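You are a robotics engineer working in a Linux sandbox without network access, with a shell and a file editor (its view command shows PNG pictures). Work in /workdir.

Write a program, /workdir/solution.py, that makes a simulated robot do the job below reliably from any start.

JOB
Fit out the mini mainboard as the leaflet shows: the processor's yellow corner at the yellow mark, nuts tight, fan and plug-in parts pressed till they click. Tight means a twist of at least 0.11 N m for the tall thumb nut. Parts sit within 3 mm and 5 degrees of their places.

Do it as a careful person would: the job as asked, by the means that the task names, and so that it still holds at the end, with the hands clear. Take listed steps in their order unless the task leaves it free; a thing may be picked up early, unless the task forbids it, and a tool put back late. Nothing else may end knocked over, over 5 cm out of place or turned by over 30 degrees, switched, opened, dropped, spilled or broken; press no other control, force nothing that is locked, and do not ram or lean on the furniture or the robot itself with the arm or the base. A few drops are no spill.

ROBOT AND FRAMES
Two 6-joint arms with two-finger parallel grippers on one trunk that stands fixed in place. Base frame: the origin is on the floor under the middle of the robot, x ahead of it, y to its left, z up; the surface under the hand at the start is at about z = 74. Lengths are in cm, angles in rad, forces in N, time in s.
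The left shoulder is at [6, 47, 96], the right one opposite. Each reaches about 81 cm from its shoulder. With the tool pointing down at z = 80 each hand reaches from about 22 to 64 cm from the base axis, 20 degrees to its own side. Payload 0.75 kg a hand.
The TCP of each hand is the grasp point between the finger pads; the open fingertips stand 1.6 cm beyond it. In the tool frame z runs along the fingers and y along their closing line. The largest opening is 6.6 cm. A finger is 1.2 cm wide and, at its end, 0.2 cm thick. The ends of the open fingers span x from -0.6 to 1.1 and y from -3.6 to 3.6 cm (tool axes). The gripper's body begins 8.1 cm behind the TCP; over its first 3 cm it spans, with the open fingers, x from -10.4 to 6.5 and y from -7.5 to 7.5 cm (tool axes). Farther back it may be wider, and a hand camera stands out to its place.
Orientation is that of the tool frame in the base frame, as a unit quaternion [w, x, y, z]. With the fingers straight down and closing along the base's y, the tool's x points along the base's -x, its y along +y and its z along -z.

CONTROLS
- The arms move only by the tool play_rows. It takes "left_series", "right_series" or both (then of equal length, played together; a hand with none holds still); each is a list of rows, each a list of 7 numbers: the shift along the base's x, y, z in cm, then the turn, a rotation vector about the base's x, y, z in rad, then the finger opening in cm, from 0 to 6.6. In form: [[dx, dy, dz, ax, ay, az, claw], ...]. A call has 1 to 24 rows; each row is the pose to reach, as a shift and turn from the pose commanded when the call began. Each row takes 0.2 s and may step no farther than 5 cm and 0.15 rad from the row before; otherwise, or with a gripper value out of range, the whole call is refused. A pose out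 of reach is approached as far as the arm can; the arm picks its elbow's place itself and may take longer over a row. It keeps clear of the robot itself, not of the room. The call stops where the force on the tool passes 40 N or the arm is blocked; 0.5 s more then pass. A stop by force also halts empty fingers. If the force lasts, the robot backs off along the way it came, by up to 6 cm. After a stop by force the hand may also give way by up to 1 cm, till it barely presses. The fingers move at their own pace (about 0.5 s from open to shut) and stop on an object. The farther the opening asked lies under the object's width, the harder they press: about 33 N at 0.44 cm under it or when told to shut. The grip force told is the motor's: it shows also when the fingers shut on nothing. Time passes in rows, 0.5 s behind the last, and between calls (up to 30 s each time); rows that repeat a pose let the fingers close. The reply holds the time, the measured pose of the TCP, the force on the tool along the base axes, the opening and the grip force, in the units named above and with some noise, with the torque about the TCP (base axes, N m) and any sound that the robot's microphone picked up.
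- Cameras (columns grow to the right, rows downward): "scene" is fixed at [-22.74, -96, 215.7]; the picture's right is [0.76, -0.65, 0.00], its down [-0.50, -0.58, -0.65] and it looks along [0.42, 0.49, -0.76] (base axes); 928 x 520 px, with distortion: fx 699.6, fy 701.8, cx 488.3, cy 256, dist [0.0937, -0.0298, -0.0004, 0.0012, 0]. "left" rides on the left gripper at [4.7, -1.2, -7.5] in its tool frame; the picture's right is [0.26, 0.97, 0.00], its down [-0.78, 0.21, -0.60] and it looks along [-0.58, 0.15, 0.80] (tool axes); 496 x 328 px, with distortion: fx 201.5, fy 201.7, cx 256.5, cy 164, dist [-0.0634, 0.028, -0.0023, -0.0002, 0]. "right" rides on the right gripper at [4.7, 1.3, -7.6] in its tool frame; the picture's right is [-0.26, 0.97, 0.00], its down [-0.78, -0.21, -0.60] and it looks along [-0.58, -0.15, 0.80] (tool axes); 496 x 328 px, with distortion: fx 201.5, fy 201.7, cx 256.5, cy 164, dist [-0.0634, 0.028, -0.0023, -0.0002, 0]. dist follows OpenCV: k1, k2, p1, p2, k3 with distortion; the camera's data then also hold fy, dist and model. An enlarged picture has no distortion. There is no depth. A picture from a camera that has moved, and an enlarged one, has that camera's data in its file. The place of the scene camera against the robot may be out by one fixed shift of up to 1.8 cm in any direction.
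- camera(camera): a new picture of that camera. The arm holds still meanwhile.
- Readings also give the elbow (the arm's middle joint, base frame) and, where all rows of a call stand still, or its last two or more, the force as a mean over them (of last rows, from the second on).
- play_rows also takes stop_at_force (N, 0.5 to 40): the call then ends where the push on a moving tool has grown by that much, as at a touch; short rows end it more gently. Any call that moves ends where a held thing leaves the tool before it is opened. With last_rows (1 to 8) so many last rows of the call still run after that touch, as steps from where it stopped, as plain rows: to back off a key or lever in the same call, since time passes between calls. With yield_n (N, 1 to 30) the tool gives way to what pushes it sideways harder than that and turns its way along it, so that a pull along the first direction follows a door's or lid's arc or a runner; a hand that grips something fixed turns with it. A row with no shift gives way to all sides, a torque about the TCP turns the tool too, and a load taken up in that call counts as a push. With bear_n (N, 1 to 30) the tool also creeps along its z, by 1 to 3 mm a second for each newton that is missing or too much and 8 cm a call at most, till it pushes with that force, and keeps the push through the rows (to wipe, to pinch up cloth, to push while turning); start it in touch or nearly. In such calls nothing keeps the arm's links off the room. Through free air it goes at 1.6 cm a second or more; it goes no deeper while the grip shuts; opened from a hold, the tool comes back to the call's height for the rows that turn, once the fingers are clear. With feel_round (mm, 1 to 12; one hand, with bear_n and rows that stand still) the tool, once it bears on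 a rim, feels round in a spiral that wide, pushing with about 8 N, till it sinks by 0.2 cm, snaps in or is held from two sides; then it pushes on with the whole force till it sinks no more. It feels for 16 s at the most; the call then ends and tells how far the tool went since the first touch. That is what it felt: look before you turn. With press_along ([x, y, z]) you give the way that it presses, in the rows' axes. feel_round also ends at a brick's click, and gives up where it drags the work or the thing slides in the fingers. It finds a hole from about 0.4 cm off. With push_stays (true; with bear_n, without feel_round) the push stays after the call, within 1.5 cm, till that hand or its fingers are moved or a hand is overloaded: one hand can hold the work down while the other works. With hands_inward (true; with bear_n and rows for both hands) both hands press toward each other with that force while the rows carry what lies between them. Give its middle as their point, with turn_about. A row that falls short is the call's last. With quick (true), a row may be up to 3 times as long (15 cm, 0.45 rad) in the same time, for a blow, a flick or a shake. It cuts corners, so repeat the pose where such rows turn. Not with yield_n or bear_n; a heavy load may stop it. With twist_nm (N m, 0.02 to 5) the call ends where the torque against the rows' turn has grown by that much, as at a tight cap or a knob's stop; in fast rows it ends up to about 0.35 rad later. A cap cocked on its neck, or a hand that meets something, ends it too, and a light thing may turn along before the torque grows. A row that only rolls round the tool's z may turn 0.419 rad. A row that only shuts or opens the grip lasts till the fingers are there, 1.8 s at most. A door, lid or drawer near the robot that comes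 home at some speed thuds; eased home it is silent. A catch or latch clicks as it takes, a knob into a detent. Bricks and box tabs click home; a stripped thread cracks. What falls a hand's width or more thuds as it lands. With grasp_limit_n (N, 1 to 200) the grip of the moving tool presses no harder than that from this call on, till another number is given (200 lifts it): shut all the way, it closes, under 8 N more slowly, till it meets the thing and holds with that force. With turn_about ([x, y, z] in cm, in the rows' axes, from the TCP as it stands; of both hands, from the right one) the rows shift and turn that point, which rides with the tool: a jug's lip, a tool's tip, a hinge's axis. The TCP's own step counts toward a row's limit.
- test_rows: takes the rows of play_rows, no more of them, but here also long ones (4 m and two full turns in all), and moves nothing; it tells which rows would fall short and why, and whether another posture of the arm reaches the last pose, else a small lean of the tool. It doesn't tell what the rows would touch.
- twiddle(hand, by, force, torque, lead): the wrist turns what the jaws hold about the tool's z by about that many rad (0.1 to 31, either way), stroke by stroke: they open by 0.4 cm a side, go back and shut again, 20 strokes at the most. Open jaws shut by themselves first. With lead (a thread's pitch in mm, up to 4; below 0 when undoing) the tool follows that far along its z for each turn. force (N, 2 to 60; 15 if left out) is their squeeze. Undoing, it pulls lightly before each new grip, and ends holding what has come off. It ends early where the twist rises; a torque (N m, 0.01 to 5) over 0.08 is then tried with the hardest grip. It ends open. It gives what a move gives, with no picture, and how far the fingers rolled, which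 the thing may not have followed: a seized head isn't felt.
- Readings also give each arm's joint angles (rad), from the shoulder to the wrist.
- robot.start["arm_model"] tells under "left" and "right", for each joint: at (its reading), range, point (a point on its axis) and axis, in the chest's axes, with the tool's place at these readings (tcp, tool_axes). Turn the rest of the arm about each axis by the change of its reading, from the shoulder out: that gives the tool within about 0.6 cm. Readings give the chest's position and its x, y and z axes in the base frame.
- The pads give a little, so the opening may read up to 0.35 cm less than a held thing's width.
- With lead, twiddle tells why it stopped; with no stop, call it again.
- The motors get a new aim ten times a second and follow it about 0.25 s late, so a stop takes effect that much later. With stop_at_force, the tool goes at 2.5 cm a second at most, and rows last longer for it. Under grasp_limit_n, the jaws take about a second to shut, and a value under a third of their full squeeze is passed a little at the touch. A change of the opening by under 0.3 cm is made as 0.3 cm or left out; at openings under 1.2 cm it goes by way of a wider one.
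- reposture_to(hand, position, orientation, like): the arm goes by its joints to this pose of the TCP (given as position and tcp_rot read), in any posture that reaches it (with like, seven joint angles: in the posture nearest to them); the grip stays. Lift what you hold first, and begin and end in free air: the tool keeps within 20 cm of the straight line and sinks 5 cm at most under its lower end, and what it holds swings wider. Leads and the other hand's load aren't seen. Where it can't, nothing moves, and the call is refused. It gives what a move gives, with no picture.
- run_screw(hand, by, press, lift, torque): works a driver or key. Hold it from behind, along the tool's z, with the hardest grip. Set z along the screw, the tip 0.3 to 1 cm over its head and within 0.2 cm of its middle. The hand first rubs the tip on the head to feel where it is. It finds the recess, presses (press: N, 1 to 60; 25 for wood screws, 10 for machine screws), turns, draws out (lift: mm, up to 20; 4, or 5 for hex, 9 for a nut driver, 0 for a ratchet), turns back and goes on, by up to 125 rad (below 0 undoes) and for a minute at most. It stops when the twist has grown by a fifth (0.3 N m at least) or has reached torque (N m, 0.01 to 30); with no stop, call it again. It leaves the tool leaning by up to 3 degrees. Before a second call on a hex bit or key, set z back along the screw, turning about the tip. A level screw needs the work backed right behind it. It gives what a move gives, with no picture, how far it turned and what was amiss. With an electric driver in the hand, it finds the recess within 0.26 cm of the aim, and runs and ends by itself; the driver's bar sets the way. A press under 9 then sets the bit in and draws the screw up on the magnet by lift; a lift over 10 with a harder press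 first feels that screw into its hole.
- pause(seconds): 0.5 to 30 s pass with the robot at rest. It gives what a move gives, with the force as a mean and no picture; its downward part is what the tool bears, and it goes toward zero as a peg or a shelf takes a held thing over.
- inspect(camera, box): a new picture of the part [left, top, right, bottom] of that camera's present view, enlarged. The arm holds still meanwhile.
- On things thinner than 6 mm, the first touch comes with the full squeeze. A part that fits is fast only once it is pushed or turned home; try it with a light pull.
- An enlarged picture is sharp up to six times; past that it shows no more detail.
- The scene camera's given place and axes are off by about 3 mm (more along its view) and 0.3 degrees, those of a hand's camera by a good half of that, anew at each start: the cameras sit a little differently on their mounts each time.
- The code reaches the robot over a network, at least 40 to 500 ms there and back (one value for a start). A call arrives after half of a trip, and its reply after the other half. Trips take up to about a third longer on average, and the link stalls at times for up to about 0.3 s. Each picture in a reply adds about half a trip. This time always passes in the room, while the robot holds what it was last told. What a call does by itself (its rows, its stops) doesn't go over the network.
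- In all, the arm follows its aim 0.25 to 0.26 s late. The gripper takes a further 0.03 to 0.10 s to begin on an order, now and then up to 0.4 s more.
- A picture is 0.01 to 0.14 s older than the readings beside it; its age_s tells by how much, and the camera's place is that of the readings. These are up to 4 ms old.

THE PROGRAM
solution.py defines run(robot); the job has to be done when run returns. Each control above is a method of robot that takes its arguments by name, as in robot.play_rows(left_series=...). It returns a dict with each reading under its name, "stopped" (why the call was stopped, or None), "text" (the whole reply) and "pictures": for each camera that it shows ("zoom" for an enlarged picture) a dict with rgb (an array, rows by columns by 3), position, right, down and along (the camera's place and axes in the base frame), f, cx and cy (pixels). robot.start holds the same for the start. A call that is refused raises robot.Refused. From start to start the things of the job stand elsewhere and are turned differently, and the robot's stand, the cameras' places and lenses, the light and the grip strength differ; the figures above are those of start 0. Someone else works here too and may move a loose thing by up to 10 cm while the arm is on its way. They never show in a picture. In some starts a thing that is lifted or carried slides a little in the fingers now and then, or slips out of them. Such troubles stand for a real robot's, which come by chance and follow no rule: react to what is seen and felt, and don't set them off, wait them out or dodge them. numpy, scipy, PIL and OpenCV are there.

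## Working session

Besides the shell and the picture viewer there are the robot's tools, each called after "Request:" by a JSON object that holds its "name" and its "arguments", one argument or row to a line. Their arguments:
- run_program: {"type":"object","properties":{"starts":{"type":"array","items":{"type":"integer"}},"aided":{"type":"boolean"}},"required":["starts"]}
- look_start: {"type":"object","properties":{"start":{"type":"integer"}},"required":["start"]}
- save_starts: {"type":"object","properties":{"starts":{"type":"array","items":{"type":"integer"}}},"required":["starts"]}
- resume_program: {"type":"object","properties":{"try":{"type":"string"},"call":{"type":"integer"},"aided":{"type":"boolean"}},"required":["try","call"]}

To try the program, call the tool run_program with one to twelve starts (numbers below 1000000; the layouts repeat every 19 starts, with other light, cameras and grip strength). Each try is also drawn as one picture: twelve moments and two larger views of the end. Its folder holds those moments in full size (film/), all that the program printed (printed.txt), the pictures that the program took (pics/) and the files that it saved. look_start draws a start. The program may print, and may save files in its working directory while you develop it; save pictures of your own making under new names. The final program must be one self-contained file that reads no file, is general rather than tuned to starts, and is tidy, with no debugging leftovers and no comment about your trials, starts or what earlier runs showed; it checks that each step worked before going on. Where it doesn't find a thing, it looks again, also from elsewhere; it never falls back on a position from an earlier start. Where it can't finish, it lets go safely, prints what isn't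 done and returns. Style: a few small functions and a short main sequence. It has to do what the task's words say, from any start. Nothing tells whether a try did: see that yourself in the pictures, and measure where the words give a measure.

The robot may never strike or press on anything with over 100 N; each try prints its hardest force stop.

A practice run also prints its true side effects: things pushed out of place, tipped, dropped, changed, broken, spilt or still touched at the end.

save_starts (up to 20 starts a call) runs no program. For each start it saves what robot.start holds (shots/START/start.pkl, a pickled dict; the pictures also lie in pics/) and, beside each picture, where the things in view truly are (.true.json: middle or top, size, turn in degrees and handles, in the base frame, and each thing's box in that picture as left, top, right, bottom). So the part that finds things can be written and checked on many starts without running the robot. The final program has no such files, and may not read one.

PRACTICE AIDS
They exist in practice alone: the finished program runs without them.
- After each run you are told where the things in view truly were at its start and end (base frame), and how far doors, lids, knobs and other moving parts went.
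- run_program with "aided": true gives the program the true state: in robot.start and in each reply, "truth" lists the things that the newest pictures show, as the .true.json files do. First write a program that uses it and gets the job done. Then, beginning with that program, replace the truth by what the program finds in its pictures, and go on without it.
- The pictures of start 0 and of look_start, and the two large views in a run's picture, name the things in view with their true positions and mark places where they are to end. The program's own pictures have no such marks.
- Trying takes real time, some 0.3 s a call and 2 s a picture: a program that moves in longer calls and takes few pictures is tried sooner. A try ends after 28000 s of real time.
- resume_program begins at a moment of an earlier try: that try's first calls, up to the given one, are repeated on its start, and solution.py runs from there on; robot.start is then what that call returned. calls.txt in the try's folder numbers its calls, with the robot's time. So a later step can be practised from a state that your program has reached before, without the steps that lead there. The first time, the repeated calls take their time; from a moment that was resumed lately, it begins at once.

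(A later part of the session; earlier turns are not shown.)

View /workdir/tmp/a.png

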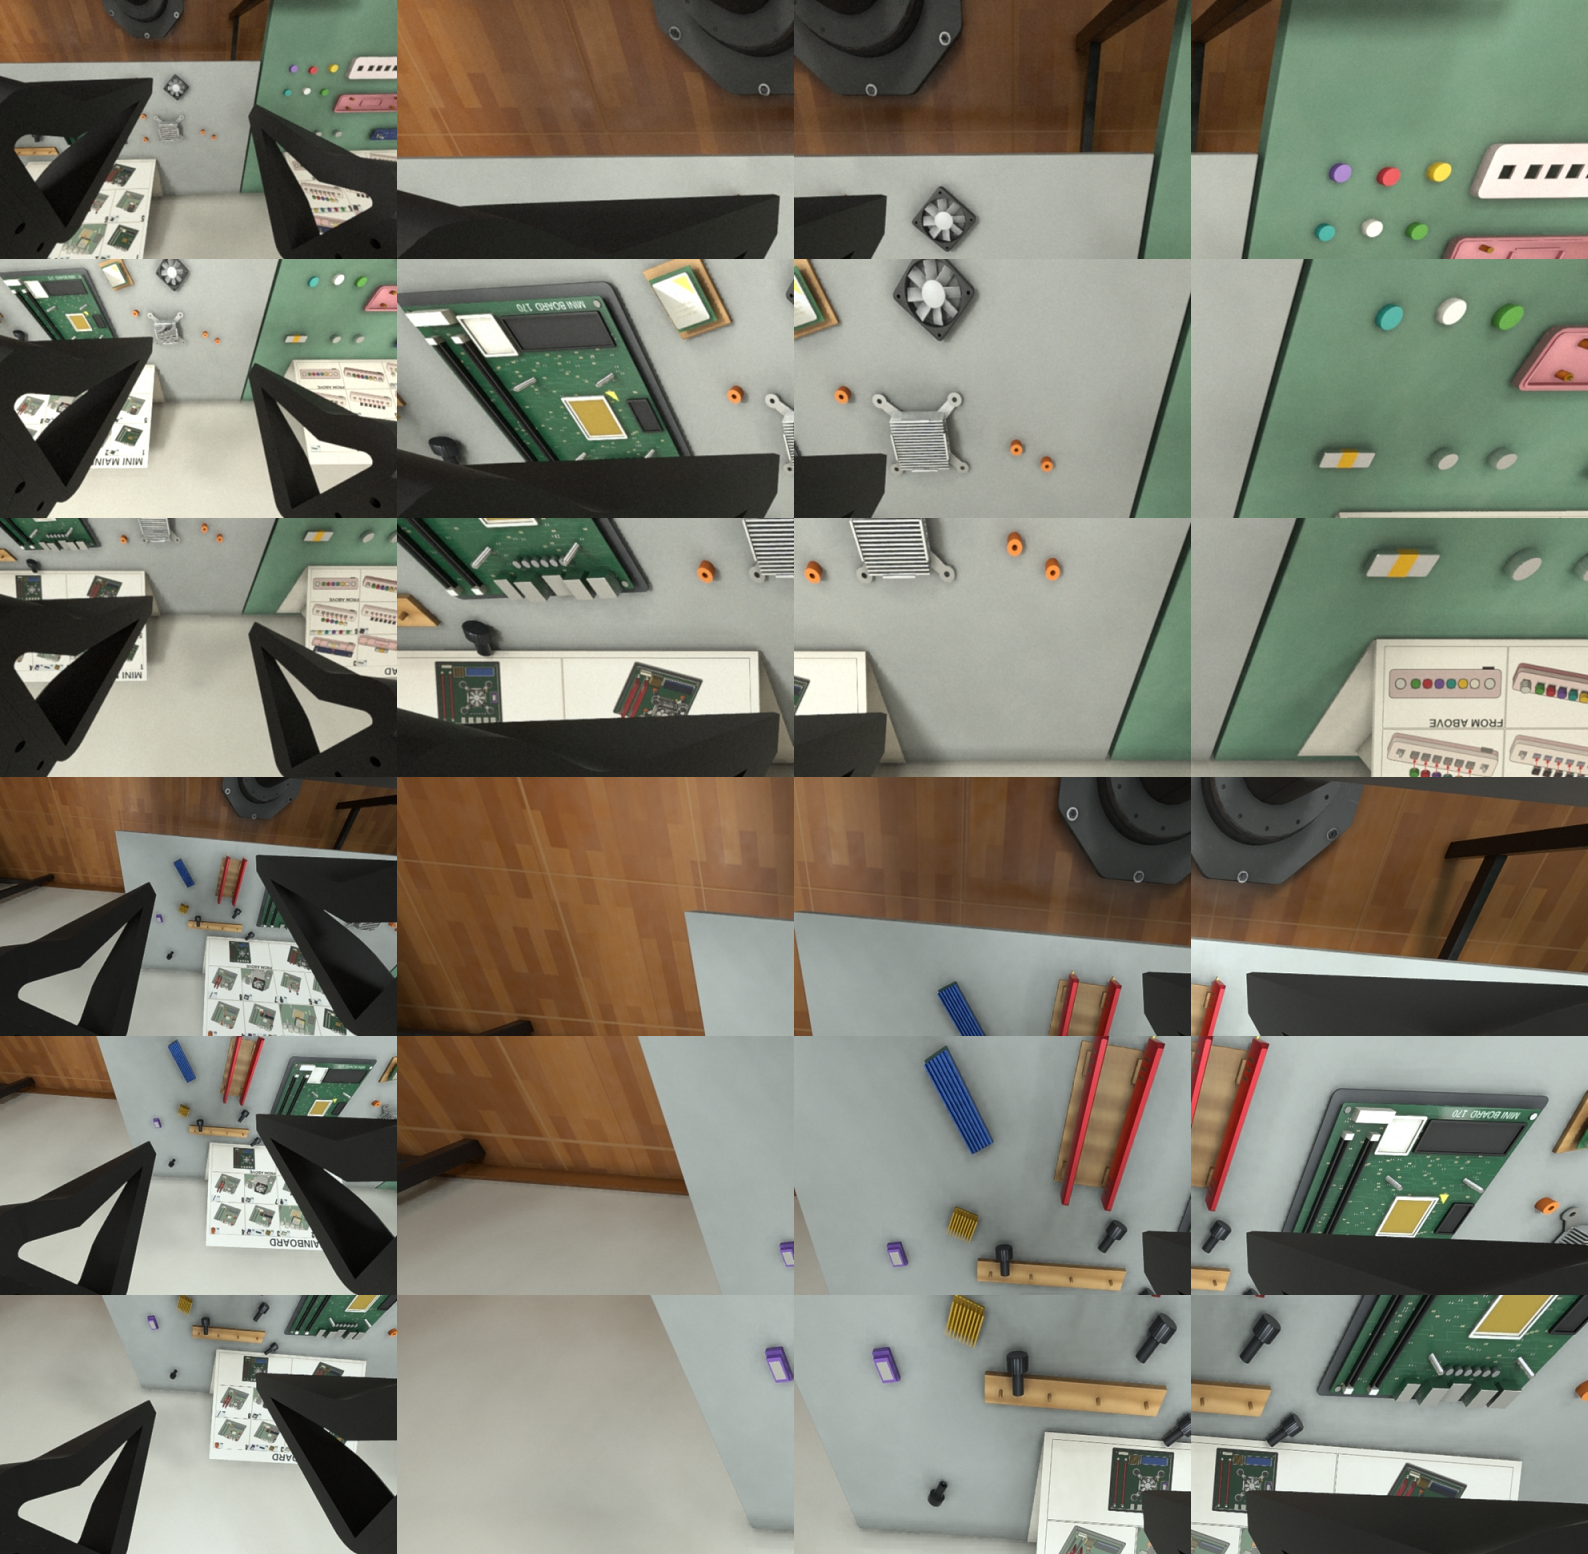

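Request:
{"name": "run_program", "arguments": {
  "starts": [23,24,25,26,27,28,29,30],
  "aided": true
}}

```text
start 23: the program ran to its end; ended at 80 s after 78 calls; force stops 0; side effects: none; picture: runs/045_start23/film.png
truly, at the start (base frame, cm): green mainboard middle [40.8, 2.9, 76.0], turned -92.0 degrees; processor middle [30.9, 19.0, 75.7], turned -93.0 degrees; low cooler middle [46.3, 20.5, 75.5], turned -86.0 degrees; orange spacer middle [36.5, 41.0, 74.6], turned -29.0 degrees; orange spacer middle [60.6, 30.0, 74.6], turned 125.0 degrees; orange spacer middle [38.3, 16.4, 74.6], turned -101.0 degrees; tall thumb nut middle [46.2, -10.0, 75.0], turned -21.0 degrees; tall thumb nut middle [49.3, -15.5, 75.3], turned 130.0 degrees; tall thumb nut middle [68.8, -22.3, 75.0], turned -33.0 degrees; tall thumb nut middle [50.5, -32.6, 75.0], turned 174.0 degrees; red memory module middle [35.7, -9.8, 76.2], turned -92.0 degrees; red memory module middle [35.6, -14.0, 76.2], turned -92.0 degrees; small fan middle [37.3, 34.9, 74.6], turned -148.0 degrees; blue drive middle [33.8, -25.6, 74.6], turned -75.0 degrees; gold heat sink middle [28.1, -21.5, 74.8], turned -44.0 degrees; purple radio module middle [59.0, -33.1, 74.7], turned 135.0 degrees
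truly, at the end (base frame, cm): green mainboard middle [40.8, 2.9, 76.0], turned -92.0 degrees; processor middle [30.9, 19.0, 75.7], turned -93.0 degrees; low cooler middle [46.3, 20.5, 75.5], turned -86.0 degrees; orange spacer middle [46.1, 35.7, 74.6], turned -87.0 degrees; orange spacer middle [36.5, 41.0, 74.6], turned -29.0 degrees; orange spacer middle [60.6, 30.0, 74.6], turned 125.0 degrees; orange spacer middle [38.3, 16.4, 74.6], turned -101.0 degrees; tall thumb nut middle [46.2, -10.0, 75.0], turned -21.0 degrees; tall thumb nut middle [49.3, -15.5, 75.3], turned 130.0 degrees; tall thumb nut middle [68.8, -22.3, 75.0], turned -33.0 degrees; tall thumb nut middle [50.5, -32.6, 75.0], turned 174.0 degrees; red memory module middle [35.7, -9.8, 76.2], turned -92.0 degrees; red memory module middle [35.6, -14.0, 76.2], turned -92.0 degrees; small fan middle [37.3, 34.9, 74.6], turned -148.0 degrees; blue drive middle [33.8, -25.6, 74.6], turned -75.0 degrees; gold heat sink middle [28.1, -21.5, 74.8], turned -44.0 degrees
left fingers 0.96 [-0.02 -0.06  0.16] 0.9 0.9 0.86 0.85 0.91 0.91 0.9 0.93 right fingers 0.87 [-0.11 -0.07 -0.02] 0.88 0.89 0.89 0.87 0.84 0.86 0.86 0.91 
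board [40.51  2.85 74.  ] [0.38 0.53 0.26 2.37 1.5  0.98]

start 24: the program ran to its end; ended at 77 s after 78 calls; force stops 0; side effects: none; picture: runs/045_start24/film.png
truly, at the start (base frame, cm): green mainboard middle [48.6, -1.4, 76.0], turned -90.0 degrees; processor middle [35.6, 12.4, 75.7], turned -78.0 degrees; low cooler middle [51.6, 15.7, 75.5], turned -86.0 degrees; orange spacer middle [43.4, 18.7, 74.6], turned -144.0 degrees; orange spacer middle [47.7, 29.0, 74.6], turned -48.0 degrees; orange spacer middle [36.9, 23.3, 74.6], turned 134.0 degrees; orange spacer middle [56.8, 32.1, 74.6], turned 65.0 degrees; tall thumb nut middle [56.2, -17.3, 76.4], turned -90.0 degrees; tall thumb nut middle [52.2, -21.2, 75.0], turned 25.0 degrees; tall thumb nut middle [51.6, -26.6, 74.9], turned 146.0 degrees; tall thumb nut middle [52.5, -32.1, 75.0], turned 122.0 degrees; red memory module middle [41.6, -19.4, 76.2], turned -79.0 degrees; red memory module middle [42.4, -23.6, 76.2], turned -79.0 degrees; small fan middle [48.2, 35.8, 74.6], turned 42.0 degrees; blue drive middle [38.9, -39.3, 74.6], turned -115.0 degrees; gold heat sink middle [65.3, -30.6, 74.8], turned 19.0 degrees
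truly, at the end (base frame, cm): green mainboard middle [48.6, -1.4, 76.0], turned -90.0 degrees; processor middle [35.6, 12.4, 75.7], turned -78.0 degrees; low cooler middle [51.6, 15.7, 75.5], turned -86.0 degrees; orange spacer middle [43.4, 18.7, 74.6], turned -144.0 degrees; orange spacer middle [47.7, 29.0, 74.6], turned -48.0 degrees; orange spacer middle [36.9, 23.3, 74.6], turned 134.0 degrees; orange spacer middle [56.8, 32.1, 74.6], turned 65.0 degrees; tall thumb nut middle [56.2, -17.3, 76.4], turned -90.0 degrees; tall thumb nut middle [52.2, -21.2, 75.0], turned 25.0 degrees; tall thumb nut middle [51.6, -26.6, 74.9], turned 146.0 degrees; tall thumb nut middle [52.5, -32.1, 75.0], turned 122.0 degrees; red memory module middle [41.6, -19.4, 76.2], turned -79.0 degrees; red memory module middle [42.4, -23.6, 76.2], turned -79.0 degrees; small fan middle [48.2, 35.8, 74.6], turned 42.0 degrees; blue drive middle [38.9, -39.3, 74.6], turned -115.0 degrees; gold heat sink middle [65.3, -30.6, 74.8], turned 19.0 degrees
left fingers 0.98 [ 0.04 -0.3   0.13] 0.91 0.93 0.86 0.88 0.91 0.94 0.93 0.9 right fingers 0.89 [-0.13  0.3   0.33] 0.91 0.87 0.9 0.88 0.86 0.87 0.87 0.94 
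board [48.83 -1.23 74.  ] [0.29 0.38 0.14 1.12 1.05 0.59]

start 25: the program ran to its end; ended at 65 s after 78 calls; force stops 0; side effects: none; picture: runs/045_start25/film.png
truly, at the start (base frame, cm): green mainboard middle [42.4, 6.0, 76.0], turned -94.0 degrees; processor middle [30.6, 26.1, 75.7], turned -111.0 degrees; low cooler middle [43.1, 27.9, 75.5], turned -80.0 degrees; orange spacer middle [31.9, 33.0, 74.6], turned -101.0 degrees; orange spacer middle [51.4, 45.7, 74.6], turned 52.0 degrees; orange spacer middle [29.3, 16.6, 74.6], turned 94.0 degrees; orange spacer middle [33.6, 36.7, 74.6], turned 11.0 degrees; tall thumb nut middle [47.5, -7.8, 75.0], turned -124.0 degrees; tall thumb nut middle [46.1, -14.7, 75.0], turned 95.0 degrees; tall thumb nut middle [45.4, -23.0, 75.0], turned 167.0 degrees; tall thumb nut middle [40.1, -34.5, 75.0], turned -163.0 degrees; red memory module middle [37.7, -6.9, 76.2], turned -90.0 degrees; red memory module middle [37.7, -11.1, 76.2], turned -90.0 degrees; small fan middle [32.4, 42.1, 74.6], turned 11.0 degrees; blue drive middle [35.5, -24.7, 74.6], turned -107.0 degrees; gold heat sink middle [30.6, -17.4, 74.8], turned 171.0 degrees
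truly, at the end (base frame, cm): green mainboard middle [42.4, 6.0, 76.0], turned -94.0 degrees; processor middle [30.6, 26.1, 75.7], turned -111.0 degrees; low cooler middle [43.1, 27.9, 75.5], turned -80.0 degrees; orange spacer middle [31.9, 33.0, 74.6], turned -101.0 degrees; orange spacer middle [51.4, 45.7, 74.6], turned 52.0 degrees; orange spacer middle [29.3, 16.6, 74.6], turned 94.0 degrees; orange spacer middle [33.6, 36.7, 74.6], turned 11.0 degrees; tall thumb nut middle [47.5, -7.8, 75.0], turned -124.0 degrees; tall thumb nut middle [46.1, -14.7, 75.0], turned 95.0 degrees; tall thumb nut middle [45.4, -23.0, 75.0], turned 167.0 degrees; tall thumb nut middle [40.1, -34.5, 75.0], turned -163.0 degrees; red memory module middle [37.7, -6.9, 76.2], turned -90.0 degrees; red memory module middle [37.7, -11.1, 76.2], turned -90.0 degrees; small fan middle [32.4, 42.1, 74.6], turned 11.0 degrees; blue drive middle [35.5, -24.7, 74.6], turned -107.0 degrees; gold heat sink middle [30.6, -17.4, 74.8], turned 171.0 degrees
left fingers 0.97 [-0.15 -0.11 -0.07] 0.89 0.89 0.89 0.88 0.89 0.91 0.89 0.89 right fingers 0.79 [ 0.01 -0.03 -0.44] 0.88 0.88 0.91 0.88 0.85 0.9 0.85 0.95 
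board [42.59  5.86 74.  ] [0.2  0.27 0.16 2.29 1.37 0.67]

start 26: the program ran to its end; ended at 65 s after 78 calls; force stops 0; side effects: none; picture: runs/045_start26/film.png
truly, at the start (base frame, cm): green mainboard middle [34.7, 5.3, 76.0], turned 0.0 degrees; processor middle [33.5, 20.9, 75.7], turned -104.0 degrees; low cooler middle [44.1, 21.6, 75.5], turned -74.0 degrees; orange spacer middle [50.9, 11.7, 74.6], turned 175.0 degrees; orange spacer middle [28.1, 33.0, 74.6], turned 13.0 degrees; orange spacer middle [48.4, 40.4, 74.6], turned 50.0 degrees; orange spacer middle [36.5, 32.9, 74.6], turned 144.0 degrees; tall thumb nut middle [51.4, -1.6, 75.0], turned -172.0 degrees; tall thumb nut middle [47.4, -6.5, 75.0], turned -80.0 degrees; tall thumb nut middle [62.9, -19.3, 75.0], turned -134.0 degrees; tall thumb nut middle [68.7, -19.3, 75.0], turned 82.0 degrees; red memory module middle [36.0, -9.4, 76.2], turned -85.0 degrees; red memory module middle [36.4, -13.6, 76.2], turned -85.0 degrees; small fan middle [49.9, 48.1, 74.6], turned -72.0 degrees; blue drive middle [65.1, -29.6, 74.6], turned -37.0 degrees; gold heat sink middle [52.2, -29.8, 74.8], turned 160.0 degrees
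truly, at the end (base frame, cm): green mainboard middle [34.7, 5.3, 76.0], turned 0.0 degrees; processor middle [33.5, 20.9, 75.7], turned -104.0 degrees; low cooler middle [44.1, 21.6, 75.5], turned -74.0 degrees; orange spacer middle [50.9, 11.7, 74.6], turned 175.0 degrees; orange spacer middle [28.1, 33.0, 74.6], turned 13.0 degrees; orange spacer middle [48.4, 40.4, 74.6], turned 50.0 degrees; orange spacer middle [36.5, 32.9, 74.6], turned 144.0 degrees; tall thumb nut middle [51.4, -1.6, 75.0], turned -172.0 degrees; tall thumb nut middle [47.4, -6.5, 75.0], turned -80.0 degrees; tall thumb nut middle [62.9, -19.3, 75.0], turned -134.0 degrees; tall thumb nut middle [68.7, -19.3, 75.0], turned 82.0 degrees; red memory module middle [36.0, -9.4, 76.2], turned -85.0 degrees; red memory module middle [36.4, -13.6, 76.2], turned -85.0 degrees; small fan middle [49.9, 48.1, 74.6], turned -72.0 degrees; blue drive middle [65.1, -29.6, 74.6], turned -37.0 degrees; gold heat sink middle [52.2, -29.8, 74.8], turned 160.0 degrees
left fingers 0.97 [ 0.22 -0.06 -0.05] 0.92 0.87 0.84 0.85 0.88 0.93 0.93 0.85 right fingers 0.83 [0.03 0.18 0.03] 0.88 0.9 0.89 0.86 0.9 0.9 0.87 0.92 
board [34.62  5.38 74.  ] [0.37 0.41 0.22 1.46 1.29 0.68]

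start 27: the program ran to its end; ended at 61 s after 78 calls; force stops 0; side effects: none; picture: runs/045_start27/film.png
truly, at the start (base frame, cm): green mainboard middle [46.0, 1.0, 76.0], turned -90.0 degrees; processor middle [36.3, 15.3, 75.7], turned -80.0 degrees; low cooler middle [39.1, 39.2, 75.5], turned 22.0 degrees; orange spacer middle [33.4, 1.2, 74.6], turned -109.0 degrees; orange spacer middle [52.7, 15.9, 74.6], turned 119.0 degrees; orange spacer middle [49.3, 16.3, 74.6], turned -116.0 degrees; orange spacer middle [64.3, 32.6, 74.6], turned -122.0 degrees; tall thumb nut middle [52.5, -16.3, 75.0], turned -114.0 degrees; tall thumb nut middle [55.0, -26.8, 75.8], turned -20.0 degrees; tall thumb nut middle [41.4, -23.5, 75.0], turned 141.0 degrees; tall thumb nut middle [63.1, -36.1, 75.0], turned -178.0 degrees; red memory module middle [42.7, -11.9, 76.2], turned -90.0 degrees; red memory module middle [42.7, -16.1, 76.2], turned -90.0 degrees; small fan middle [39.6, 24.9, 74.6], turned 80.0 degrees; blue drive middle [69.6, -25.2, 74.6], turned -123.0 degrees; gold heat sink middle [36.2, -20.8, 74.8], turned 23.0 degrees
truly, at the end (base frame, cm): green mainboard middle [46.0, 1.0, 76.0], turned -90.0 degrees; processor middle [36.3, 15.3, 75.7], turned -80.0 degrees; low cooler middle [39.1, 39.2, 75.5], turned 22.0 degrees; orange spacer middle [33.4, 1.2, 74.6], turned -109.0 degrees; orange spacer middle [52.7, 15.9, 74.6], turned 119.0 degrees; orange spacer middle [49.3, 16.3, 74.6], turned -116.0 degrees; orange spacer middle [64.3, 32.6, 74.6], turned -122.0 degrees; tall thumb nut middle [52.5, -16.3, 75.0], turned -114.0 degrees; tall thumb nut middle [55.0, -26.8, 75.8], turned -20.0 degrees; tall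 thumb nut middle [41.4, -23.5, 75.0], turned 141.0 degrees; tall thumb nut middle [63.1, -36.1, 75.0], turned -178.0 degrees; red memory module middle [42.7, -11.9, 76.2], turned -90.0 degrees; red memory module middle [42.7, -16.1, 76.2], turned -90.0 degrees; small fan middle [39.6, 24.9, 74.6], turned 80.0 degrees; blue drive middle [69.6, -25.2, 74.6], turned -123.0 degrees; gold heat sink middle [36.2, -20.8, 74.8], turned 23.0 degrees
left fingers 0.97 [ 0.02 -0.05  0.11] 0.9 0.89 0.87 0.89 0.89 0.9 0.88 0.9 right fingers 0.85 [ 0.07 -0.18 -0.33] 0.9 0.9 0.9 0.9 0.86 0.89 0.86 0.93 
board [45.5   0.88 74.  ] [0.37 0.46 0.21 2.31 1.33 0.73]

start 28: the program ran to its end; ended at 79 s after 78 calls; force stops 0; side effects: none; picture: runs/045_start28/film.png
truly, at the start (base frame, cm): green mainboard middle [47.7, 3.3, 76.0], turned -91.0 degrees; processor middle [36.4, 17.0, 75.7], turned -91.0 degrees; low cooler middle [47.5, 21.5, 75.5], turned -93.0 degrees; orange spacer middle [33.7, 27.1, 74.6], turned -10.0 degrees; orange spacer middle [43.8, 30.2, 74.6], turned 173.0 degrees; orange spacer middle [37.5, 41.1, 74.6], turned 44.0 degrees; orange spacer middle [57.4, 16.0, 74.6], turned -144.0 degrees; tall thumb nut middle [50.1, -11.0, 75.0], turned -54.0 degrees; tall thumb nut middle [56.6, -19.7, 76.4], turned -93.0 degrees; tall thumb nut middle [53.5, -23.8, 75.2], turned 152.0 degrees; tall thumb nut middle [64.5, -28.9, 75.0], turned 133.0 degrees; red memory module middle [39.3, -15.1, 76.2], turned -92.0 degrees; red memory module middle [39.2, -19.3, 76.2], turned -92.0 degrees; small fan middle [53.7, 32.8, 74.6], turned -49.0 degrees; blue drive middle [43.3, -30.1, 74.6], turned -107.0 degrees; gold heat sink middle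 [34.1, 3.1, 74.8], turned 43.0 degrees
truly, at the end (base frame, cm): green mainboard middle [47.7, 3.3, 76.0], turned -91.0 degrees; processor middle [36.4, 17.0, 75.7], turned -91.0 degrees; low cooler middle [47.5, 21.5, 75.5], turned -93.0 degrees; orange spacer middle [33.7, 27.1, 74.6], turned -10.0 degrees; orange spacer middle [43.8, 30.2, 74.6], turned 173.0 degrees; orange spacer middle [37.5, 41.1, 74.6], turned 44.0 degrees; orange spacer middle [57.4, 16.0, 74.6], turned -144.0 degrees; tall thumb nut middle [50.1, -11.0, 75.0], turned -54.0 degrees; tall thumb nut middle [56.6, -19.7, 76.4], turned -93.0 degrees; tall thumb nut middle [53.5, -23.8, 75.2], turned 152.0 degrees; tall thumb nut middle [64.5, -28.9, 75.0], turned 133.0 degrees; red memory module middle [39.3, -15.1, 76.2], turned -92.0 degrees; red memory module middle [39.2, -19.3, 76.2], turned -92.0 degrees; small fan middle [53.7, 32.8, 74.6], turned -49.0 degrees; blue drive middle [43.3, -30.1, 74.6], turned -107.0 degrees; gold heat sink middle [34.1, 3.1, 74.8], turned 43.0 degrees
left fingers 0.98 [ 0.03  0.08 -0.  ] 0.9 0.91 0.9 0.9 0.89 0.91 0.89 0.9 right fingers 0.78 [-0.1  -0.04  0.08] 0.93 0.88 0.88 0.88 0.86 0.91 0.86 0.98 
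board [47.84  3.3  74.  ] [0.34 0.28 0.3  2.18 1.1  0.83]

start 29: the program ran to its end; ended at 64 s after 78 calls; force stops 0; side effects: none; picture: runs/045_start29/film.png
truly, at the start (base frame, cm): green mainboard middle [35.3, -11.1, 76.0], turned -94.0 degrees; processor middle [28.3, 3.4, 75.7], turned -86.0 degrees; low cooler middle [39.0, 7.1, 75.5], turned -88.0 degrees; orange spacer middle [35.7, 25.6, 74.6], turned 31.0 degrees; orange spacer middle [47.7, -0.9, 74.6], turned -2.0 degrees; orange spacer middle [39.0, 19.3, 74.6], turned 49.0 degrees; tall thumb nut middle [44.9, -23.2, 74.9], turned 101.0 degrees; tall thumb nut middle [43.2, -30.4, 75.2], turned -150.0 degrees; tall thumb nut middle [47.2, -38.4, 75.8], turned 178.0 degrees; tall thumb nut middle [43.8, -46.1, 75.0], turned -27.0 degrees; red memory module middle [33.6, -27.0, 76.2], turned -91.0 degrees; red memory module middle [33.5, -31.2, 76.2], turned -91.0 degrees; small fan middle [27.2, 23.5, 74.6], turned 82.0 degrees; blue drive middle [26.0, -45.5, 74.6], turned 11.0 degrees; gold heat sink middle [37.9, -49.8, 74.8], turned 39.0 degrees; purple radio module middle [38.7, -40.3, 74.7], turned -99.0 degrees
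truly, at the end (base frame, cm): green mainboard middle [35.3, -11.1, 76.0], turned -94.0 degrees; processor middle [28.3, 3.4, 75.7], turned -86.0 degrees; low cooler middle [39.0, 7.1, 75.5], turned -88.0 degrees; orange spacer middle [35.7, 25.6, 74.6], turned 31.0 degrees; orange spacer middle [47.7, -0.9, 74.6], turned -2.0 degrees; orange spacer middle [39.0, 19.3, 74.6], turned 49.0 degrees; tall thumb nut middle [44.9, -23.2, 74.9], turned 101.0 degrees; tall thumb nut middle [43.2, -30.4, 75.2], turned -150.0 degrees; tall thumb nut middle [47.2, -38.4, 75.8], turned 178.0 degrees; tall thumb nut middle [43.8, -46.1, 75.0], turned -27.0 degrees; red memory module middle [33.6, -27.0, 76.2], turned -91.0 degrees; red memory module middle [33.5, -31.2, 76.2], turned -91.0 degrees; small fan middle [27.2, 23.5, 74.6], turned 82.0 degrees; blue drive middle [26.0, -45.5, 74.6], turned 11.0 degrees; gold heat sink middle [37.9, -49.8, 74.8], turned 39.0 degrees; purple radio module middle [38.7, -40.3, 74.7], turned -99.0 degrees
left fingers 1.0 [ 0.08  0.22 -0.18] 0.89 0.89 0.81 0.83 0.88 0.89 0.92 0.88 right fingers 0.87 [0.1  0.07 0.4 ] 0.92 0.85 0.83 0.86 0.82 0.86 0.86 0.89 
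board [ 35.66 -10.74  74.  ] [0.34 0.29 0.24 2.01 1.63 0.65]

start 30: the program ran to its end; ended at 67 s after 78 calls; force stops 0; side effects: none; picture: runs/045_start30/film.png
truly, at the start (base frame, cm): green mainboard middle [43.3, -4.1, 76.0], turned -88.0 degrees; processor middle [30.3, 13.4, 75.7], turned -78.0 degrees; low cooler middle [45.7, 16.1, 75.5], turned -108.0 degrees; orange spacer middle [27.4, 1.2, 74.6], turned -24.0 degrees; orange spacer middle [37.7, 15.6, 74.6], turned 75.0 degrees; orange spacer middle [48.7, 31.3, 74.6], turned -68.0 degrees; orange spacer middle [57.7, 23.4, 74.6], turned 157.0 degrees; tall thumb nut middle [50.3, -23.2, 75.8], turned 82.0 degrees; tall thumb nut middle [56.0, -31.5, 75.0], turned -29.0 degrees; tall thumb nut middle [45.8, -33.0, 75.0], turned -158.0 degrees; red memory module middle [37.9, -18.8, 76.2], turned -101.0 degrees; red memory module middle [37.2, -22.9, 76.2], turned -101.0 degrees; small fan middle [34.3, 36.8, 74.6], turned -151.0 degrees; blue drive middle [39.2, -35.0, 74.6], turned -112.0 degrees; gold heat sink middle [63.3, -29.2, 74.8], turned 141.0 degrees; purple radio module middle [64.2, -37.4, 74.7], turned 95.0 degrees
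truly, at the end (base frame, cm): green mainboard middle [43.3, -4.1, 76.0], turned -88.0 degrees; processor middle [30.3, 13.4, 75.7], turned -78.0 degrees; low cooler middle [45.7, 16.1, 75.5], turned -108.0 degrees; orange spacer middle [27.4, 1.2, 74.6], turned -24.0 degrees; orange spacer middle [37.7, 15.6, 74.6], turned 75.0 degrees; orange spacer middle [48.7, 31.3, 74.6], turned -68.0 degrees; orange spacer middle [57.7, 23.4, 74.6], turned 157.0 degrees; tall thumb nut middle [51.2, -17.3, 76.4], turned -90.0 degrees; tall thumb nut middle [50.3, -23.2, 75.8], turned 82.0 degrees; tall thumb nut middle [56.0, -31.5, 75.0], turned -29.0 degrees; tall thumb nut middle [45.8, -33.0, 75.0], turned -158.0 degrees; red memory module middle [37.9, -18.8, 76.2], turned -101.0 degrees; red memory module middle [37.2, -22.9, 76.2], turned -101.0 degrees; small fan middle [34.3, 36.8, 74.6], turned -151.0 degrees; blue drive middle [39.2, -35.0, 74.6], turned -112.0 degrees; gold heat sink middle [63.3, -29.2, 74.8], turned 141.0 degrees
left fingers 0.98 [ 0.03 -0.29 -0.06] 0.89 0.92 0.85 0.86 0.92 0.91 0.91 0.9 right fingers 0.8 [-0.1   0.02  0.23] 0.92 0.87 0.86 0.89 0.83 0.88 0.84 0.91 
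board [43.18 -3.76 74.  ] [0.42 0.38 0.35 2.53 2.01 0.73]
```

Request:
{"name": "run_program", "arguments": {
  "starts": [31,32,33,34,35,36,37],
  "aided": true
}}

```text
start 31: the program ran to its end; ended at 62 s after 78 calls; force stops 0; side effects: none; picture: runs/046_start31/film.png
truly, at the start (base frame, cm): green mainboard middle [44.7, -11.4, 76.0], turned -89.0 degrees; processor middle [42.3, 4.2, 75.7], turned -67.0 degrees; low cooler middle [60.7, 20.1, 75.5], turned -145.0 degrees; orange spacer middle [48.9, 6.6, 74.6], turned 31.0 degrees; orange spacer middle [46.7, 29.6, 74.6], turned 133.0 degrees; orange spacer middle [43.5, 19.2, 74.6], turned -32.0 degrees; orange spacer middle [50.7, 19.1, 74.6], turned 108.0 degrees; tall thumb nut middle [54.9, -27.8, 75.8], turned 36.0 degrees; tall thumb nut middle [56.2, -32.1, 76.4], turned -90.0 degrees; tall thumb nut middle [48.6, -35.1, 75.0], turned 161.0 degrees; tall thumb nut middle [42.8, -44.8, 75.0], turned -77.0 degrees; red memory module middle [43.2, -27.9, 76.2], turned -93.0 degrees; red memory module middle [43.0, -32.1, 76.2], turned -93.0 degrees; small fan middle [44.3, 12.5, 74.6], turned -127.0 degrees; blue drive middle [66.3, -41.6, 74.6], turned -10.0 degrees; gold heat sink middle [42.4, -37.8, 74.8], turned 135.0 degrees
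truly, at the end (base frame, cm): green mainboard middle [44.7, -11.4, 76.0], turned -89.0 degrees; processor middle [42.3, 4.2, 75.7], turned -67.0 degrees; low cooler middle [60.7, 20.1, 75.5], turned -145.0 degrees; orange spacer middle [48.9, 6.6, 74.6], turned 31.0 degrees; orange spacer middle [46.7, 29.6, 74.6], turned 133.0 degrees; orange spacer middle [43.5, 19.2, 74.6], turned -32.0 degrees; orange spacer middle [50.7, 19.1, 74.6], turned 108.0 degrees; tall thumb nut middle [54.9, -27.8, 75.8], turned 36.0 degrees; tall thumb nut middle [56.2, -32.1, 76.4], turned -90.0 degrees; tall thumb nut middle [48.6, -35.1, 75.0], turned 161.0 degrees; tall thumb nut middle [42.8, -44.8, 75.0], turned -77.0 degrees; red memory module middle [43.2, -27.9, 76.2], turned -93.0 degrees; red memory module middle [43.0, -32.1, 76.2], turned -93.0 degrees; small fan middle [44.3, 12.5, 74.6], turned -127.0 degrees; blue drive middle [66.3, -41.6, 74.6], turned -10.0 degrees; gold heat sink middle [42.4, -37.8, 74.8], turned 135.0 degrees
left fingers 0.97 [ 0.16 -0.05 -0.26] 0.9 0.89 0.87 0.89 0.89 0.87 0.91 0.89 right fingers 0.91 [-0.01 -0.1  -0.2 ] 0.9 0.91 0.92 0.88 0.83 0.9 0.88 0.93 
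board [ 45.07 -11.61  74.  ] [0.35 0.45 0.36 3.03 2.33 1.91]

start 32: the program ran to its end; ended at 82 s after 78 calls; force stops 0; side effects: none; picture: runs/046_start32/film.png
truly, at the start (base frame, cm): green mainboard middle [40.8, 6.1, 76.0], turned -91.0 degrees; processor middle [32.4, 28.4, 75.7], turned -95.0 degrees; low cooler middle [42.2, 23.9, 75.5], turned -74.0 degrees; orange spacer middle [32.3, 22.4, 74.6], turned 101.0 degrees; orange spacer middle [32.9, 39.0, 74.6], turned 90.0 degrees; orange spacer middle [27.9, 22.6, 74.6], turned -128.0 degrees; orange spacer middle [56.3, 35.9, 74.6], turned -1.0 degrees; tall thumb nut middle [51.2, -7.3, 76.4], turned -90.0 degrees; tall thumb nut middle [46.5, -7.7, 75.0], turned 83.0 degrees; tall thumb nut middle [66.1, -14.4, 75.0], turned -161.0 degrees; tall thumb nut middle [59.2, -26.8, 75.0], turned -73.0 degrees; red memory module middle [37.0, -9.9, 76.2], turned -99.0 degrees; red memory module middle [36.4, -14.1, 76.2], turned -99.0 degrees; small fan middle [45.4, 37.2, 74.6], turned -129.0 degrees; blue drive middle [32.8, -28.6, 74.6], turned 56.0 degrees; gold heat sink middle [41.5, -36.2, 74.8], turned 45.0 degrees
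truly, at the end (base frame, cm): green mainboard middle [40.8, 6.1, 76.0], turned -91.0 degrees; processor middle [32.4, 28.4, 75.7], turned -95.0 degrees; low cooler middle [42.2, 23.9, 75.5], turned -74.0 degrees; orange spacer middle [32.3, 22.4, 74.6], turned 101.0 degrees; orange spacer middle [32.9, 39.0, 74.6], turned 90.0 degrees; orange spacer middle [27.9, 22.6, 74.6], turned -128.0 degrees; orange spacer middle [56.3, 35.9, 74.6], turned -1.0 degrees; tall thumb nut middle [51.2, -7.3, 76.4], turned -90.0 degrees; tall thumb nut middle [46.5, -7.7, 75.0], turned 83.0 degrees; tall thumb nut middle [66.1, -14.4, 75.0], turned -161.0 degrees; tall thumb nut middle [59.2, -26.8, 75.0], turned -73.0 degrees; red memory module middle [37.0, -9.9, 76.2], turned -99.0 degrees; red memory module middle [36.4, -14.1, 76.2], turned -99.0 degrees; small fan middle [45.4, 37.2, 74.6], turned -129.0 degrees; blue drive middle [32.8, -28.6, 74.6], turned 56.0 degrees; gold heat sink middle [41.5, -36.2, 74.8], turned 45.0 degrees
left fingers 0.97 [-0.03 -0.1  -0.03] 0.9 0.91 0.87 0.89 0.9 0.9 0.9 0.9 right fingers 0.71 [0.17 0.03 0.06] 0.9 0.81 0.81 0.87 0.82 0.86 0.78 0.95 
board [41.03  6.72 74.  ] [0.32 0.37 0.34 2.31 2.31 0.68]

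start 33: the program ran to its end; ended at 69 s after 78 calls; force stops 0; side effects: none; picture: runs/046_start33/film.png
truly, at the start (base frame, cm): green mainboard middle [43.0, 0.5, 76.0], turned -94.0 degrees; processor middle [35.4, 16.7, 75.7], turned -56.0 degrees; low cooler middle [54.7, 27.9, 75.5], turned -172.0 degrees; orange spacer middle [41.7, 30.2, 74.6], turned -99.0 degrees; orange spacer middle [30.4, 32.4, 74.6], turned -32.0 degrees; orange spacer middle [39.4, 41.4, 74.6], turned 88.0 degrees; orange spacer middle [47.2, 35.9, 74.6], turned 62.0 degrees; tall thumb nut middle [43.6, -9.8, 74.9], turned 118.0 degrees; tall thumb nut middle [45.4, -22.7, 75.0], turned 46.0 degrees; tall thumb nut middle [50.4, -24.6, 76.4], turned -89.0 degrees; tall thumb nut middle [44.8, -30.4, 75.0], turned 109.0 degrees; red memory module middle [34.1, -16.9, 76.2], turned -74.0 degrees; red memory module middle [35.3, -21.0, 76.2], turned -74.0 degrees; small fan middle [44.3, 22.0, 74.6], turned 45.0 degrees; blue drive middle [67.3, -28.6, 74.6], turned 83.0 degrees; gold heat sink middle [37.9, -33.4, 74.8], turned 105.0 degrees
truly, at the end (base frame, cm): green mainboard middle [43.0, 0.5, 76.0], turned -94.0 degrees; processor middle [35.4, 16.7, 75.7], turned -56.0 degrees; low cooler middle [54.7, 27.9, 75.5], turned -172.0 degrees; orange spacer middle [41.7, 30.2, 74.6], turned -99.0 degrees; orange spacer middle [30.4, 32.4, 74.6], turned -32.0 degrees; orange spacer middle [39.4, 41.4, 74.6], turned 88.0 degrees; orange spacer middle [47.2, 35.9, 74.6], turned 62.0 degrees; tall thumb nut middle [43.6, -9.8, 74.9], turned 118.0 degrees; tall thumb nut middle [45.4, -22.7, 75.0], turned 46.0 degrees; tall thumb nut middle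 [50.4, -24.6, 76.4], turned -89.0 degrees; tall thumb nut middle [44.8, -30.4, 75.0], turned 109.0 degrees; red memory module middle [34.1, -16.9, 76.2], turned -74.0 degrees; red memory module middle [35.3, -21.0, 76.2], turned -74.0 degrees; small fan middle [44.3, 22.0, 74.6], turned 45.0 degrees; blue drive middle [67.3, -28.6, 74.6], turned 83.0 degrees; gold heat sink middle [37.9, -33.4, 74.8], turned 105.0 degrees
left fingers 0.97 [-0.11 -0.1  -0.06] 0.9 0.91 0.89 0.89 0.94 0.88 0.88 0.9 right fingers 0.87 [-0.06 -0.28 -0.15] 0.86 0.86 0.84 0.86 0.85 0.86 0.84 0.89 
board [43.12  0.4  74.  ] [0.38 0.39 0.25 1.86 1.86 0.41]

start 34: the program ran to its end; ended at 95 s after 78 calls; force stops 0; side effects: none; picture: runs/046_start34/film.png
truly, at the start (base frame, cm): green mainboard middle [53.4, 0.7, 76.0], turned -89.0 degrees; processor middle [39.7, 11.4, 75.7], turned -95.0 degrees; low cooler middle [52.8, 17.9, 75.5], turned -83.0 degrees; orange spacer middle [40.0, 5.6, 74.6], turned 129.0 degrees; orange spacer middle [54.2, 27.0, 74.6], turned -120.0 degrees; orange spacer middle [45.5, 38.4, 74.6], turned 166.0 degrees; orange spacer middle [43.9, 24.5, 74.6], turned -94.0 degrees; tall thumb nut middle [56.3, -11.0, 75.0], turned -32.0 degrees; tall thumb nut middle [60.3, -21.2, 76.4], turned -86.0 degrees; tall thumb nut middle [48.5, -36.7, 75.0], turned -106.0 degrees; tall thumb nut middle [60.3, -39.9, 75.0], turned -6.0 degrees; red memory module middle [50.3, -13.9, 76.2], turned -92.0 degrees; red memory module middle [50.1, -18.1, 76.2], turned -92.0 degrees; small fan middle [61.4, 29.6, 74.6], turned -65.0 degrees; blue drive middle [71.9, -33.3, 74.6], turned 68.0 degrees; gold heat sink middle [40.1, -8.5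, 74.8], turned -119.0 degrees
truly, at the end (base frame, cm): green mainboard middle [53.4, 0.7, 76.0], turned -89.0 degrees; processor middle [39.7, 11.4, 75.7], turned -95.0 degrees; low cooler middle [52.8, 17.9, 75.5], turned -83.0 degrees; orange spacer middle [40.0, 5.6, 74.6], turned 129.0 degrees; orange spacer middle [54.2, 27.0, 74.6], turned -120.0 degrees; orange spacer middle [45.5, 38.4, 74.6], turned 166.0 degrees; orange spacer middle [43.9, 24.5, 74.6], turned -94.0 degrees; tall thumb nut middle [56.3, -11.0, 75.0], turned -32.0 degrees; tall thumb nut middle [60.3, -21.2, 76.4], turned -86.0 degrees; tall thumb nut middle [48.5, -36.7, 75.0], turned -106.0 degrees; tall thumb nut middle [60.3, -39.9, 75.0], turned -6.0 degrees; red memory module middle [50.3, -13.9, 76.2], turned -92.0 degrees; red memory module middle [50.1, -18.1, 76.2], turned -92.0 degrees; small fan middle [61.4, 29.6, 74.6], turned -65.0 degrees; blue drive middle [71.9, -33.3, 74.6], turned 68.0 degrees; gold heat sink middle [40.1, -8.5, 74.8], turned -119.0 degrees
left fingers 0.98 [-0.01 -0.12 -0.07] 0.9 0.9 0.86 0.9 0.89 0.89 0.93 0.86 right fingers 0.97 [-0.1   0.01 -0.22] 0.91 0.86 0.92 0.92 0.86 0.88 0.85 0.97 
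board [53.06  0.72 74.  ] [0.46 0.48 0.25 1.12 1.53 0.88]

start 35: the program ran to its end; ended at 62 s after 78 calls; force stops 0; side effects: none; picture: runs/046_start35/film.png
truly, at the start (base frame, cm): green mainboard middle [42.2, -7.0, 76.0], turned -90.0 degrees; processor middle [34.9, 9.2, 75.7], turned -70.0 degrees; low cooler middle [45.5, 11.5, 75.5], turned -88.0 degrees; orange spacer middle [33.8, 18.7, 74.6], turned 151.0 degrees; orange spacer middle [28.7, 27.1, 74.6], turned -42.0 degrees; orange spacer middle [54.3, 17.6, 74.6], turned 171.0 degrees; orange spacer middle [28.7, 5.1, 74.6], turned 154.0 degrees; tall thumb nut middle [47.6, -20.4, 75.0], turned 11.0 degrees; tall thumb nut middle [48.9, -26.4, 74.9], turned -121.0 degrees; tall thumb nut middle [56.3, -34.9, 75.0], turned -159.0 degrees; tall thumb nut middle [46.1, -33.1, 75.0], turned 50.0 degrees; red memory module middle [34.9, -23.1, 76.2], turned -74.0 degrees; red memory module middle [36.1, -27.1, 76.2], turned -74.0 degrees; small fan middle [45.8, 22.0, 74.6], turned 82.0 degrees; blue drive middle [38.7, -39.1, 74.6], turned -88.0 degrees; gold heat sink middle [29.5, -15.5, 74.8], turned 42.0 degrees
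truly, at the end (base frame, cm): green mainboard middle [42.2, -7.0, 76.0], turned -90.0 degrees; processor middle [34.9, 9.2, 75.7], turned -70.0 degrees; low cooler middle [45.5, 11.5, 75.5], turned -88.0 degrees; orange spacer middle [33.8, 18.7, 74.6], turned 151.0 degrees; orange spacer middle [28.7, 27.1, 74.6], turned -42.0 degrees; orange spacer middle [54.3, 17.6, 74.6], turned 171.0 degrees; orange spacer middle [28.7, 5.1, 74.6], turned 154.0 degrees; tall thumb nut middle [47.6, -20.4, 75.0], turned 11.0 degrees; tall thumb nut middle [48.9, -26.4, 74.9], turned -121.0 degrees; tall thumb nut middle [56.3, -34.9, 75.0], turned -159.0 degrees; tall thumb nut middle [46.1, -33.1, 75.0], turned 50.0 degrees; red memory module middle [34.9, -23.1, 76.2], turned -74.0 degrees; red memory module middle [36.1, -27.1, 76.2], turned -74.0 degrees; small fan middle [45.8, 22.0, 74.6], turned 82.0 degrees; blue drive middle [38.7, -39.1, 74.6], turned -88.0 degrees; gold heat sink middle [29.5, -15.5, 74.8], turned 42.0 degrees
left fingers 0.99 [-0.01 -0.2   0.1 ] 0.88 0.88 0.81 0.85 0.91 0.9 0.94 0.86 right fingers 0.87 [-0.12 -0.01  0.11] 0.93 0.87 0.9 0.9 0.85 0.89 0.87 0.91 
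board [41.84 -7.34 74.  ] [0.33 0.34 0.19 1.7  1.71 0.66]

start 36: the program ran to its end; ended at 69 s after 78 calls; force stops 0; side effects: none; picture: runs/046_start36/film.png
truly, at the start (base frame, cm): green mainboard middle [42.0, 7.2, 76.0], turned -92.0 degrees; processor middle [34.2, 26.3, 75.7], turned -84.0 degrees; low cooler middle [44.8, 25.7, 75.5], turned -143.0 degrees; orange spacer middle [34.2, 42.4, 74.6], turned -151.0 degrees; orange spacer middle [33.3, 31.6, 74.6], turned 134.0 degrees; orange spacer middle [57.3, 41.8, 74.6], turned -72.0 degrees; orange spacer middle [30.3, 20.5, 74.6], turned 30.0 degrees; tall thumb nut middle [47.3, -5.8, 75.0], turned 89.0 degrees; tall thumb nut middle [51.2, -8.6, 75.7], turned -123.0 degrees; tall thumb nut middle [51.1, -13.7, 75.7], turned -126.0 degrees; tall thumb nut middle [51.2, -21.7, 76.4], turned -90.0 degrees; red memory module middle [37.6, -6.1, 76.2], turned -82.0 degrees; red memory module middle [38.2, -10.3, 76.2], turned -82.0 degrees; small fan middle [46.7, 49.7, 74.6], turned -53.0 degrees; blue drive middle [36.9, -27.8, 74.6], turned 54.0 degrees; gold heat sink middle [35.8, -17.8, 74.8], turned -23.0 degrees
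truly, at the end (base frame, cm): green mainboard middle [42.0, 7.2, 76.0], turned -92.0 degrees; processor middle [34.2, 26.3, 75.7], turned -84.0 degrees; low cooler middle [44.8, 25.7, 75.5], turned -143.0 degrees; orange spacer middle [34.2, 42.4, 74.6], turned -151.0 degrees; orange spacer middle [33.3, 31.6, 74.6], turned 134.0 degrees; orange spacer middle [57.3, 41.8, 74.6], turned -72.0 degrees; orange spacer middle [30.3, 20.5, 74.6], turned 30.0 degrees; tall thumb nut middle [47.3, -5.8, 75.0], turned 89.0 degrees; tall thumb nut middle [51.2, -8.6, 75.7], turned -123.0 degrees; tall thumb nut middle [51.1, -13.7, 75.7], turned -126.0 degrees; tall thumb nut middle [51.2, -21.7, 76.4], turned -90.0 degrees; red memory module middle [37.6, -6.1, 76.2], turned -82.0 degrees; red memory module middle [38.2, -10.3, 76.2], turned -82.0 degrees; small fan middle [46.7, 49.7, 74.6], turned -53.0 degrees; blue drive middle [36.9, -27.8, 74.6], turned 54.0 degrees; gold heat sink middle [35.8, -17.8, 74.8], turned -23.0 degrees
left fingers 0.97 [-0.04  0.01  0.1 ] 0.92 0.91 0.9 0.89 0.93 0.92 0.92 0.91 right fingers 0.91 [0.11 0.07 0.06] 0.89 0.88 0.89 0.91 0.87 0.88 0.86 0.99 
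board [42.12  7.71 74.  ] [0.44 0.53 0.33 2.44 1.35 0.73]

start 37: the program ran to its end; ended at 87 s after 78 calls; force stops 0; side effects: none; picture: runs/046_start37/film.png
truly, at the start (base frame, cm): green mainboard middle [47.0, -3.1, 76.0], turned -81.0 degrees; processor middle [38.1, 16.5, 75.7], turned -77.0 degrees; low cooler middle [48.2, 19.8, 75.5], turned -13.0 degrees; orange spacer middle [38.7, 26.1, 74.6], turned -2.0 degrees; orange spacer middle [37.0, 38.5, 74.6], turned 39.0 degrees; orange spacer middle [35.0, 22.2, 74.6], turned 173.0 degrees; orange spacer middle [48.9, 28.5, 74.6], turned -174.0 degrees; tall thumb nut middle [56.2, -17.3, 76.4], turned -90.0 degrees; tall thumb nut middle [47.7, -26.2, 75.0], turned -15.0 degrees; tall thumb nut middle [66.6, -26.8, 75.0], turned 67.0 degrees; tall thumb nut middle [69.3, -31.7, 75.0], turned -20.0 degrees; red memory module middle [42.7, -16.9, 76.2], turned -90.0 degrees; red memory module middle [42.7, -21.1, 76.2], turned -90.0 degrees; small fan middle [59.6, 36.6, 74.6], turned -55.0 degrees; blue drive middle [32.4, -19.5, 74.6], turned -100.0 degrees; gold heat sink middle [42.7, -38.7, 74.8], turned 157.0 degrees
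truly, at the end (base frame, cm): green mainboard middle [47.0, -3.1, 76.0], turned -81.0 degrees; processor middle [38.1, 16.5, 75.7], turned -77.0 degrees; low cooler middle [48.2, 19.8, 75.5], turned -13.0 degrees; orange spacer middle [38.7, 26.1, 74.6], turned -2.0 degrees; orange spacer middle [37.0, 38.5, 74.6], turned 39.0 degrees; orange spacer middle [35.0, 22.2, 74.6], turned 173.0 degrees; orange spacer middle [48.9, 28.5, 74.6], turned -174.0 degrees; tall thumb nut middle [56.2, -17.3, 76.4], turned -90.0 degrees; tall thumb nut middle [47.7, -26.2, 75.0], turned -15.0 degrees; tall thumb nut middle [66.6, -26.8, 75.0], turned 67.0 degrees; tall thumb nut middle [69.3, -31.7, 75.0], turned -20.0 degrees; red memory module middle [42.7, -16.9, 76.2], turned -90.0 degrees; red memory module middle [42.7, -21.1, 76.2], turned -90.0 degrees; small fan middle [59.6, 36.6, 74.6], turned -55.0 degrees; blue drive middle [32.4, -19.5, 74.6], turned -100.0 degrees; gold heat sink middle [42.7, -38.7, 74.8], turned 157.0 degrees
left fingers 0.99 [-0.1  -0.   -0.23] 0.89 0.92 0.87 0.85 0.89 0.92 0.94 0.92 right fingers 0.83 [ 0.13 -0.18 -0.33] 0.85 0.89 0.94 0.87 0.84 0.86 0.87 0.93 
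board [47.52 -2.74 74.  ] [0.44 0.4  0.25 1.78 1.75 1.34]
```

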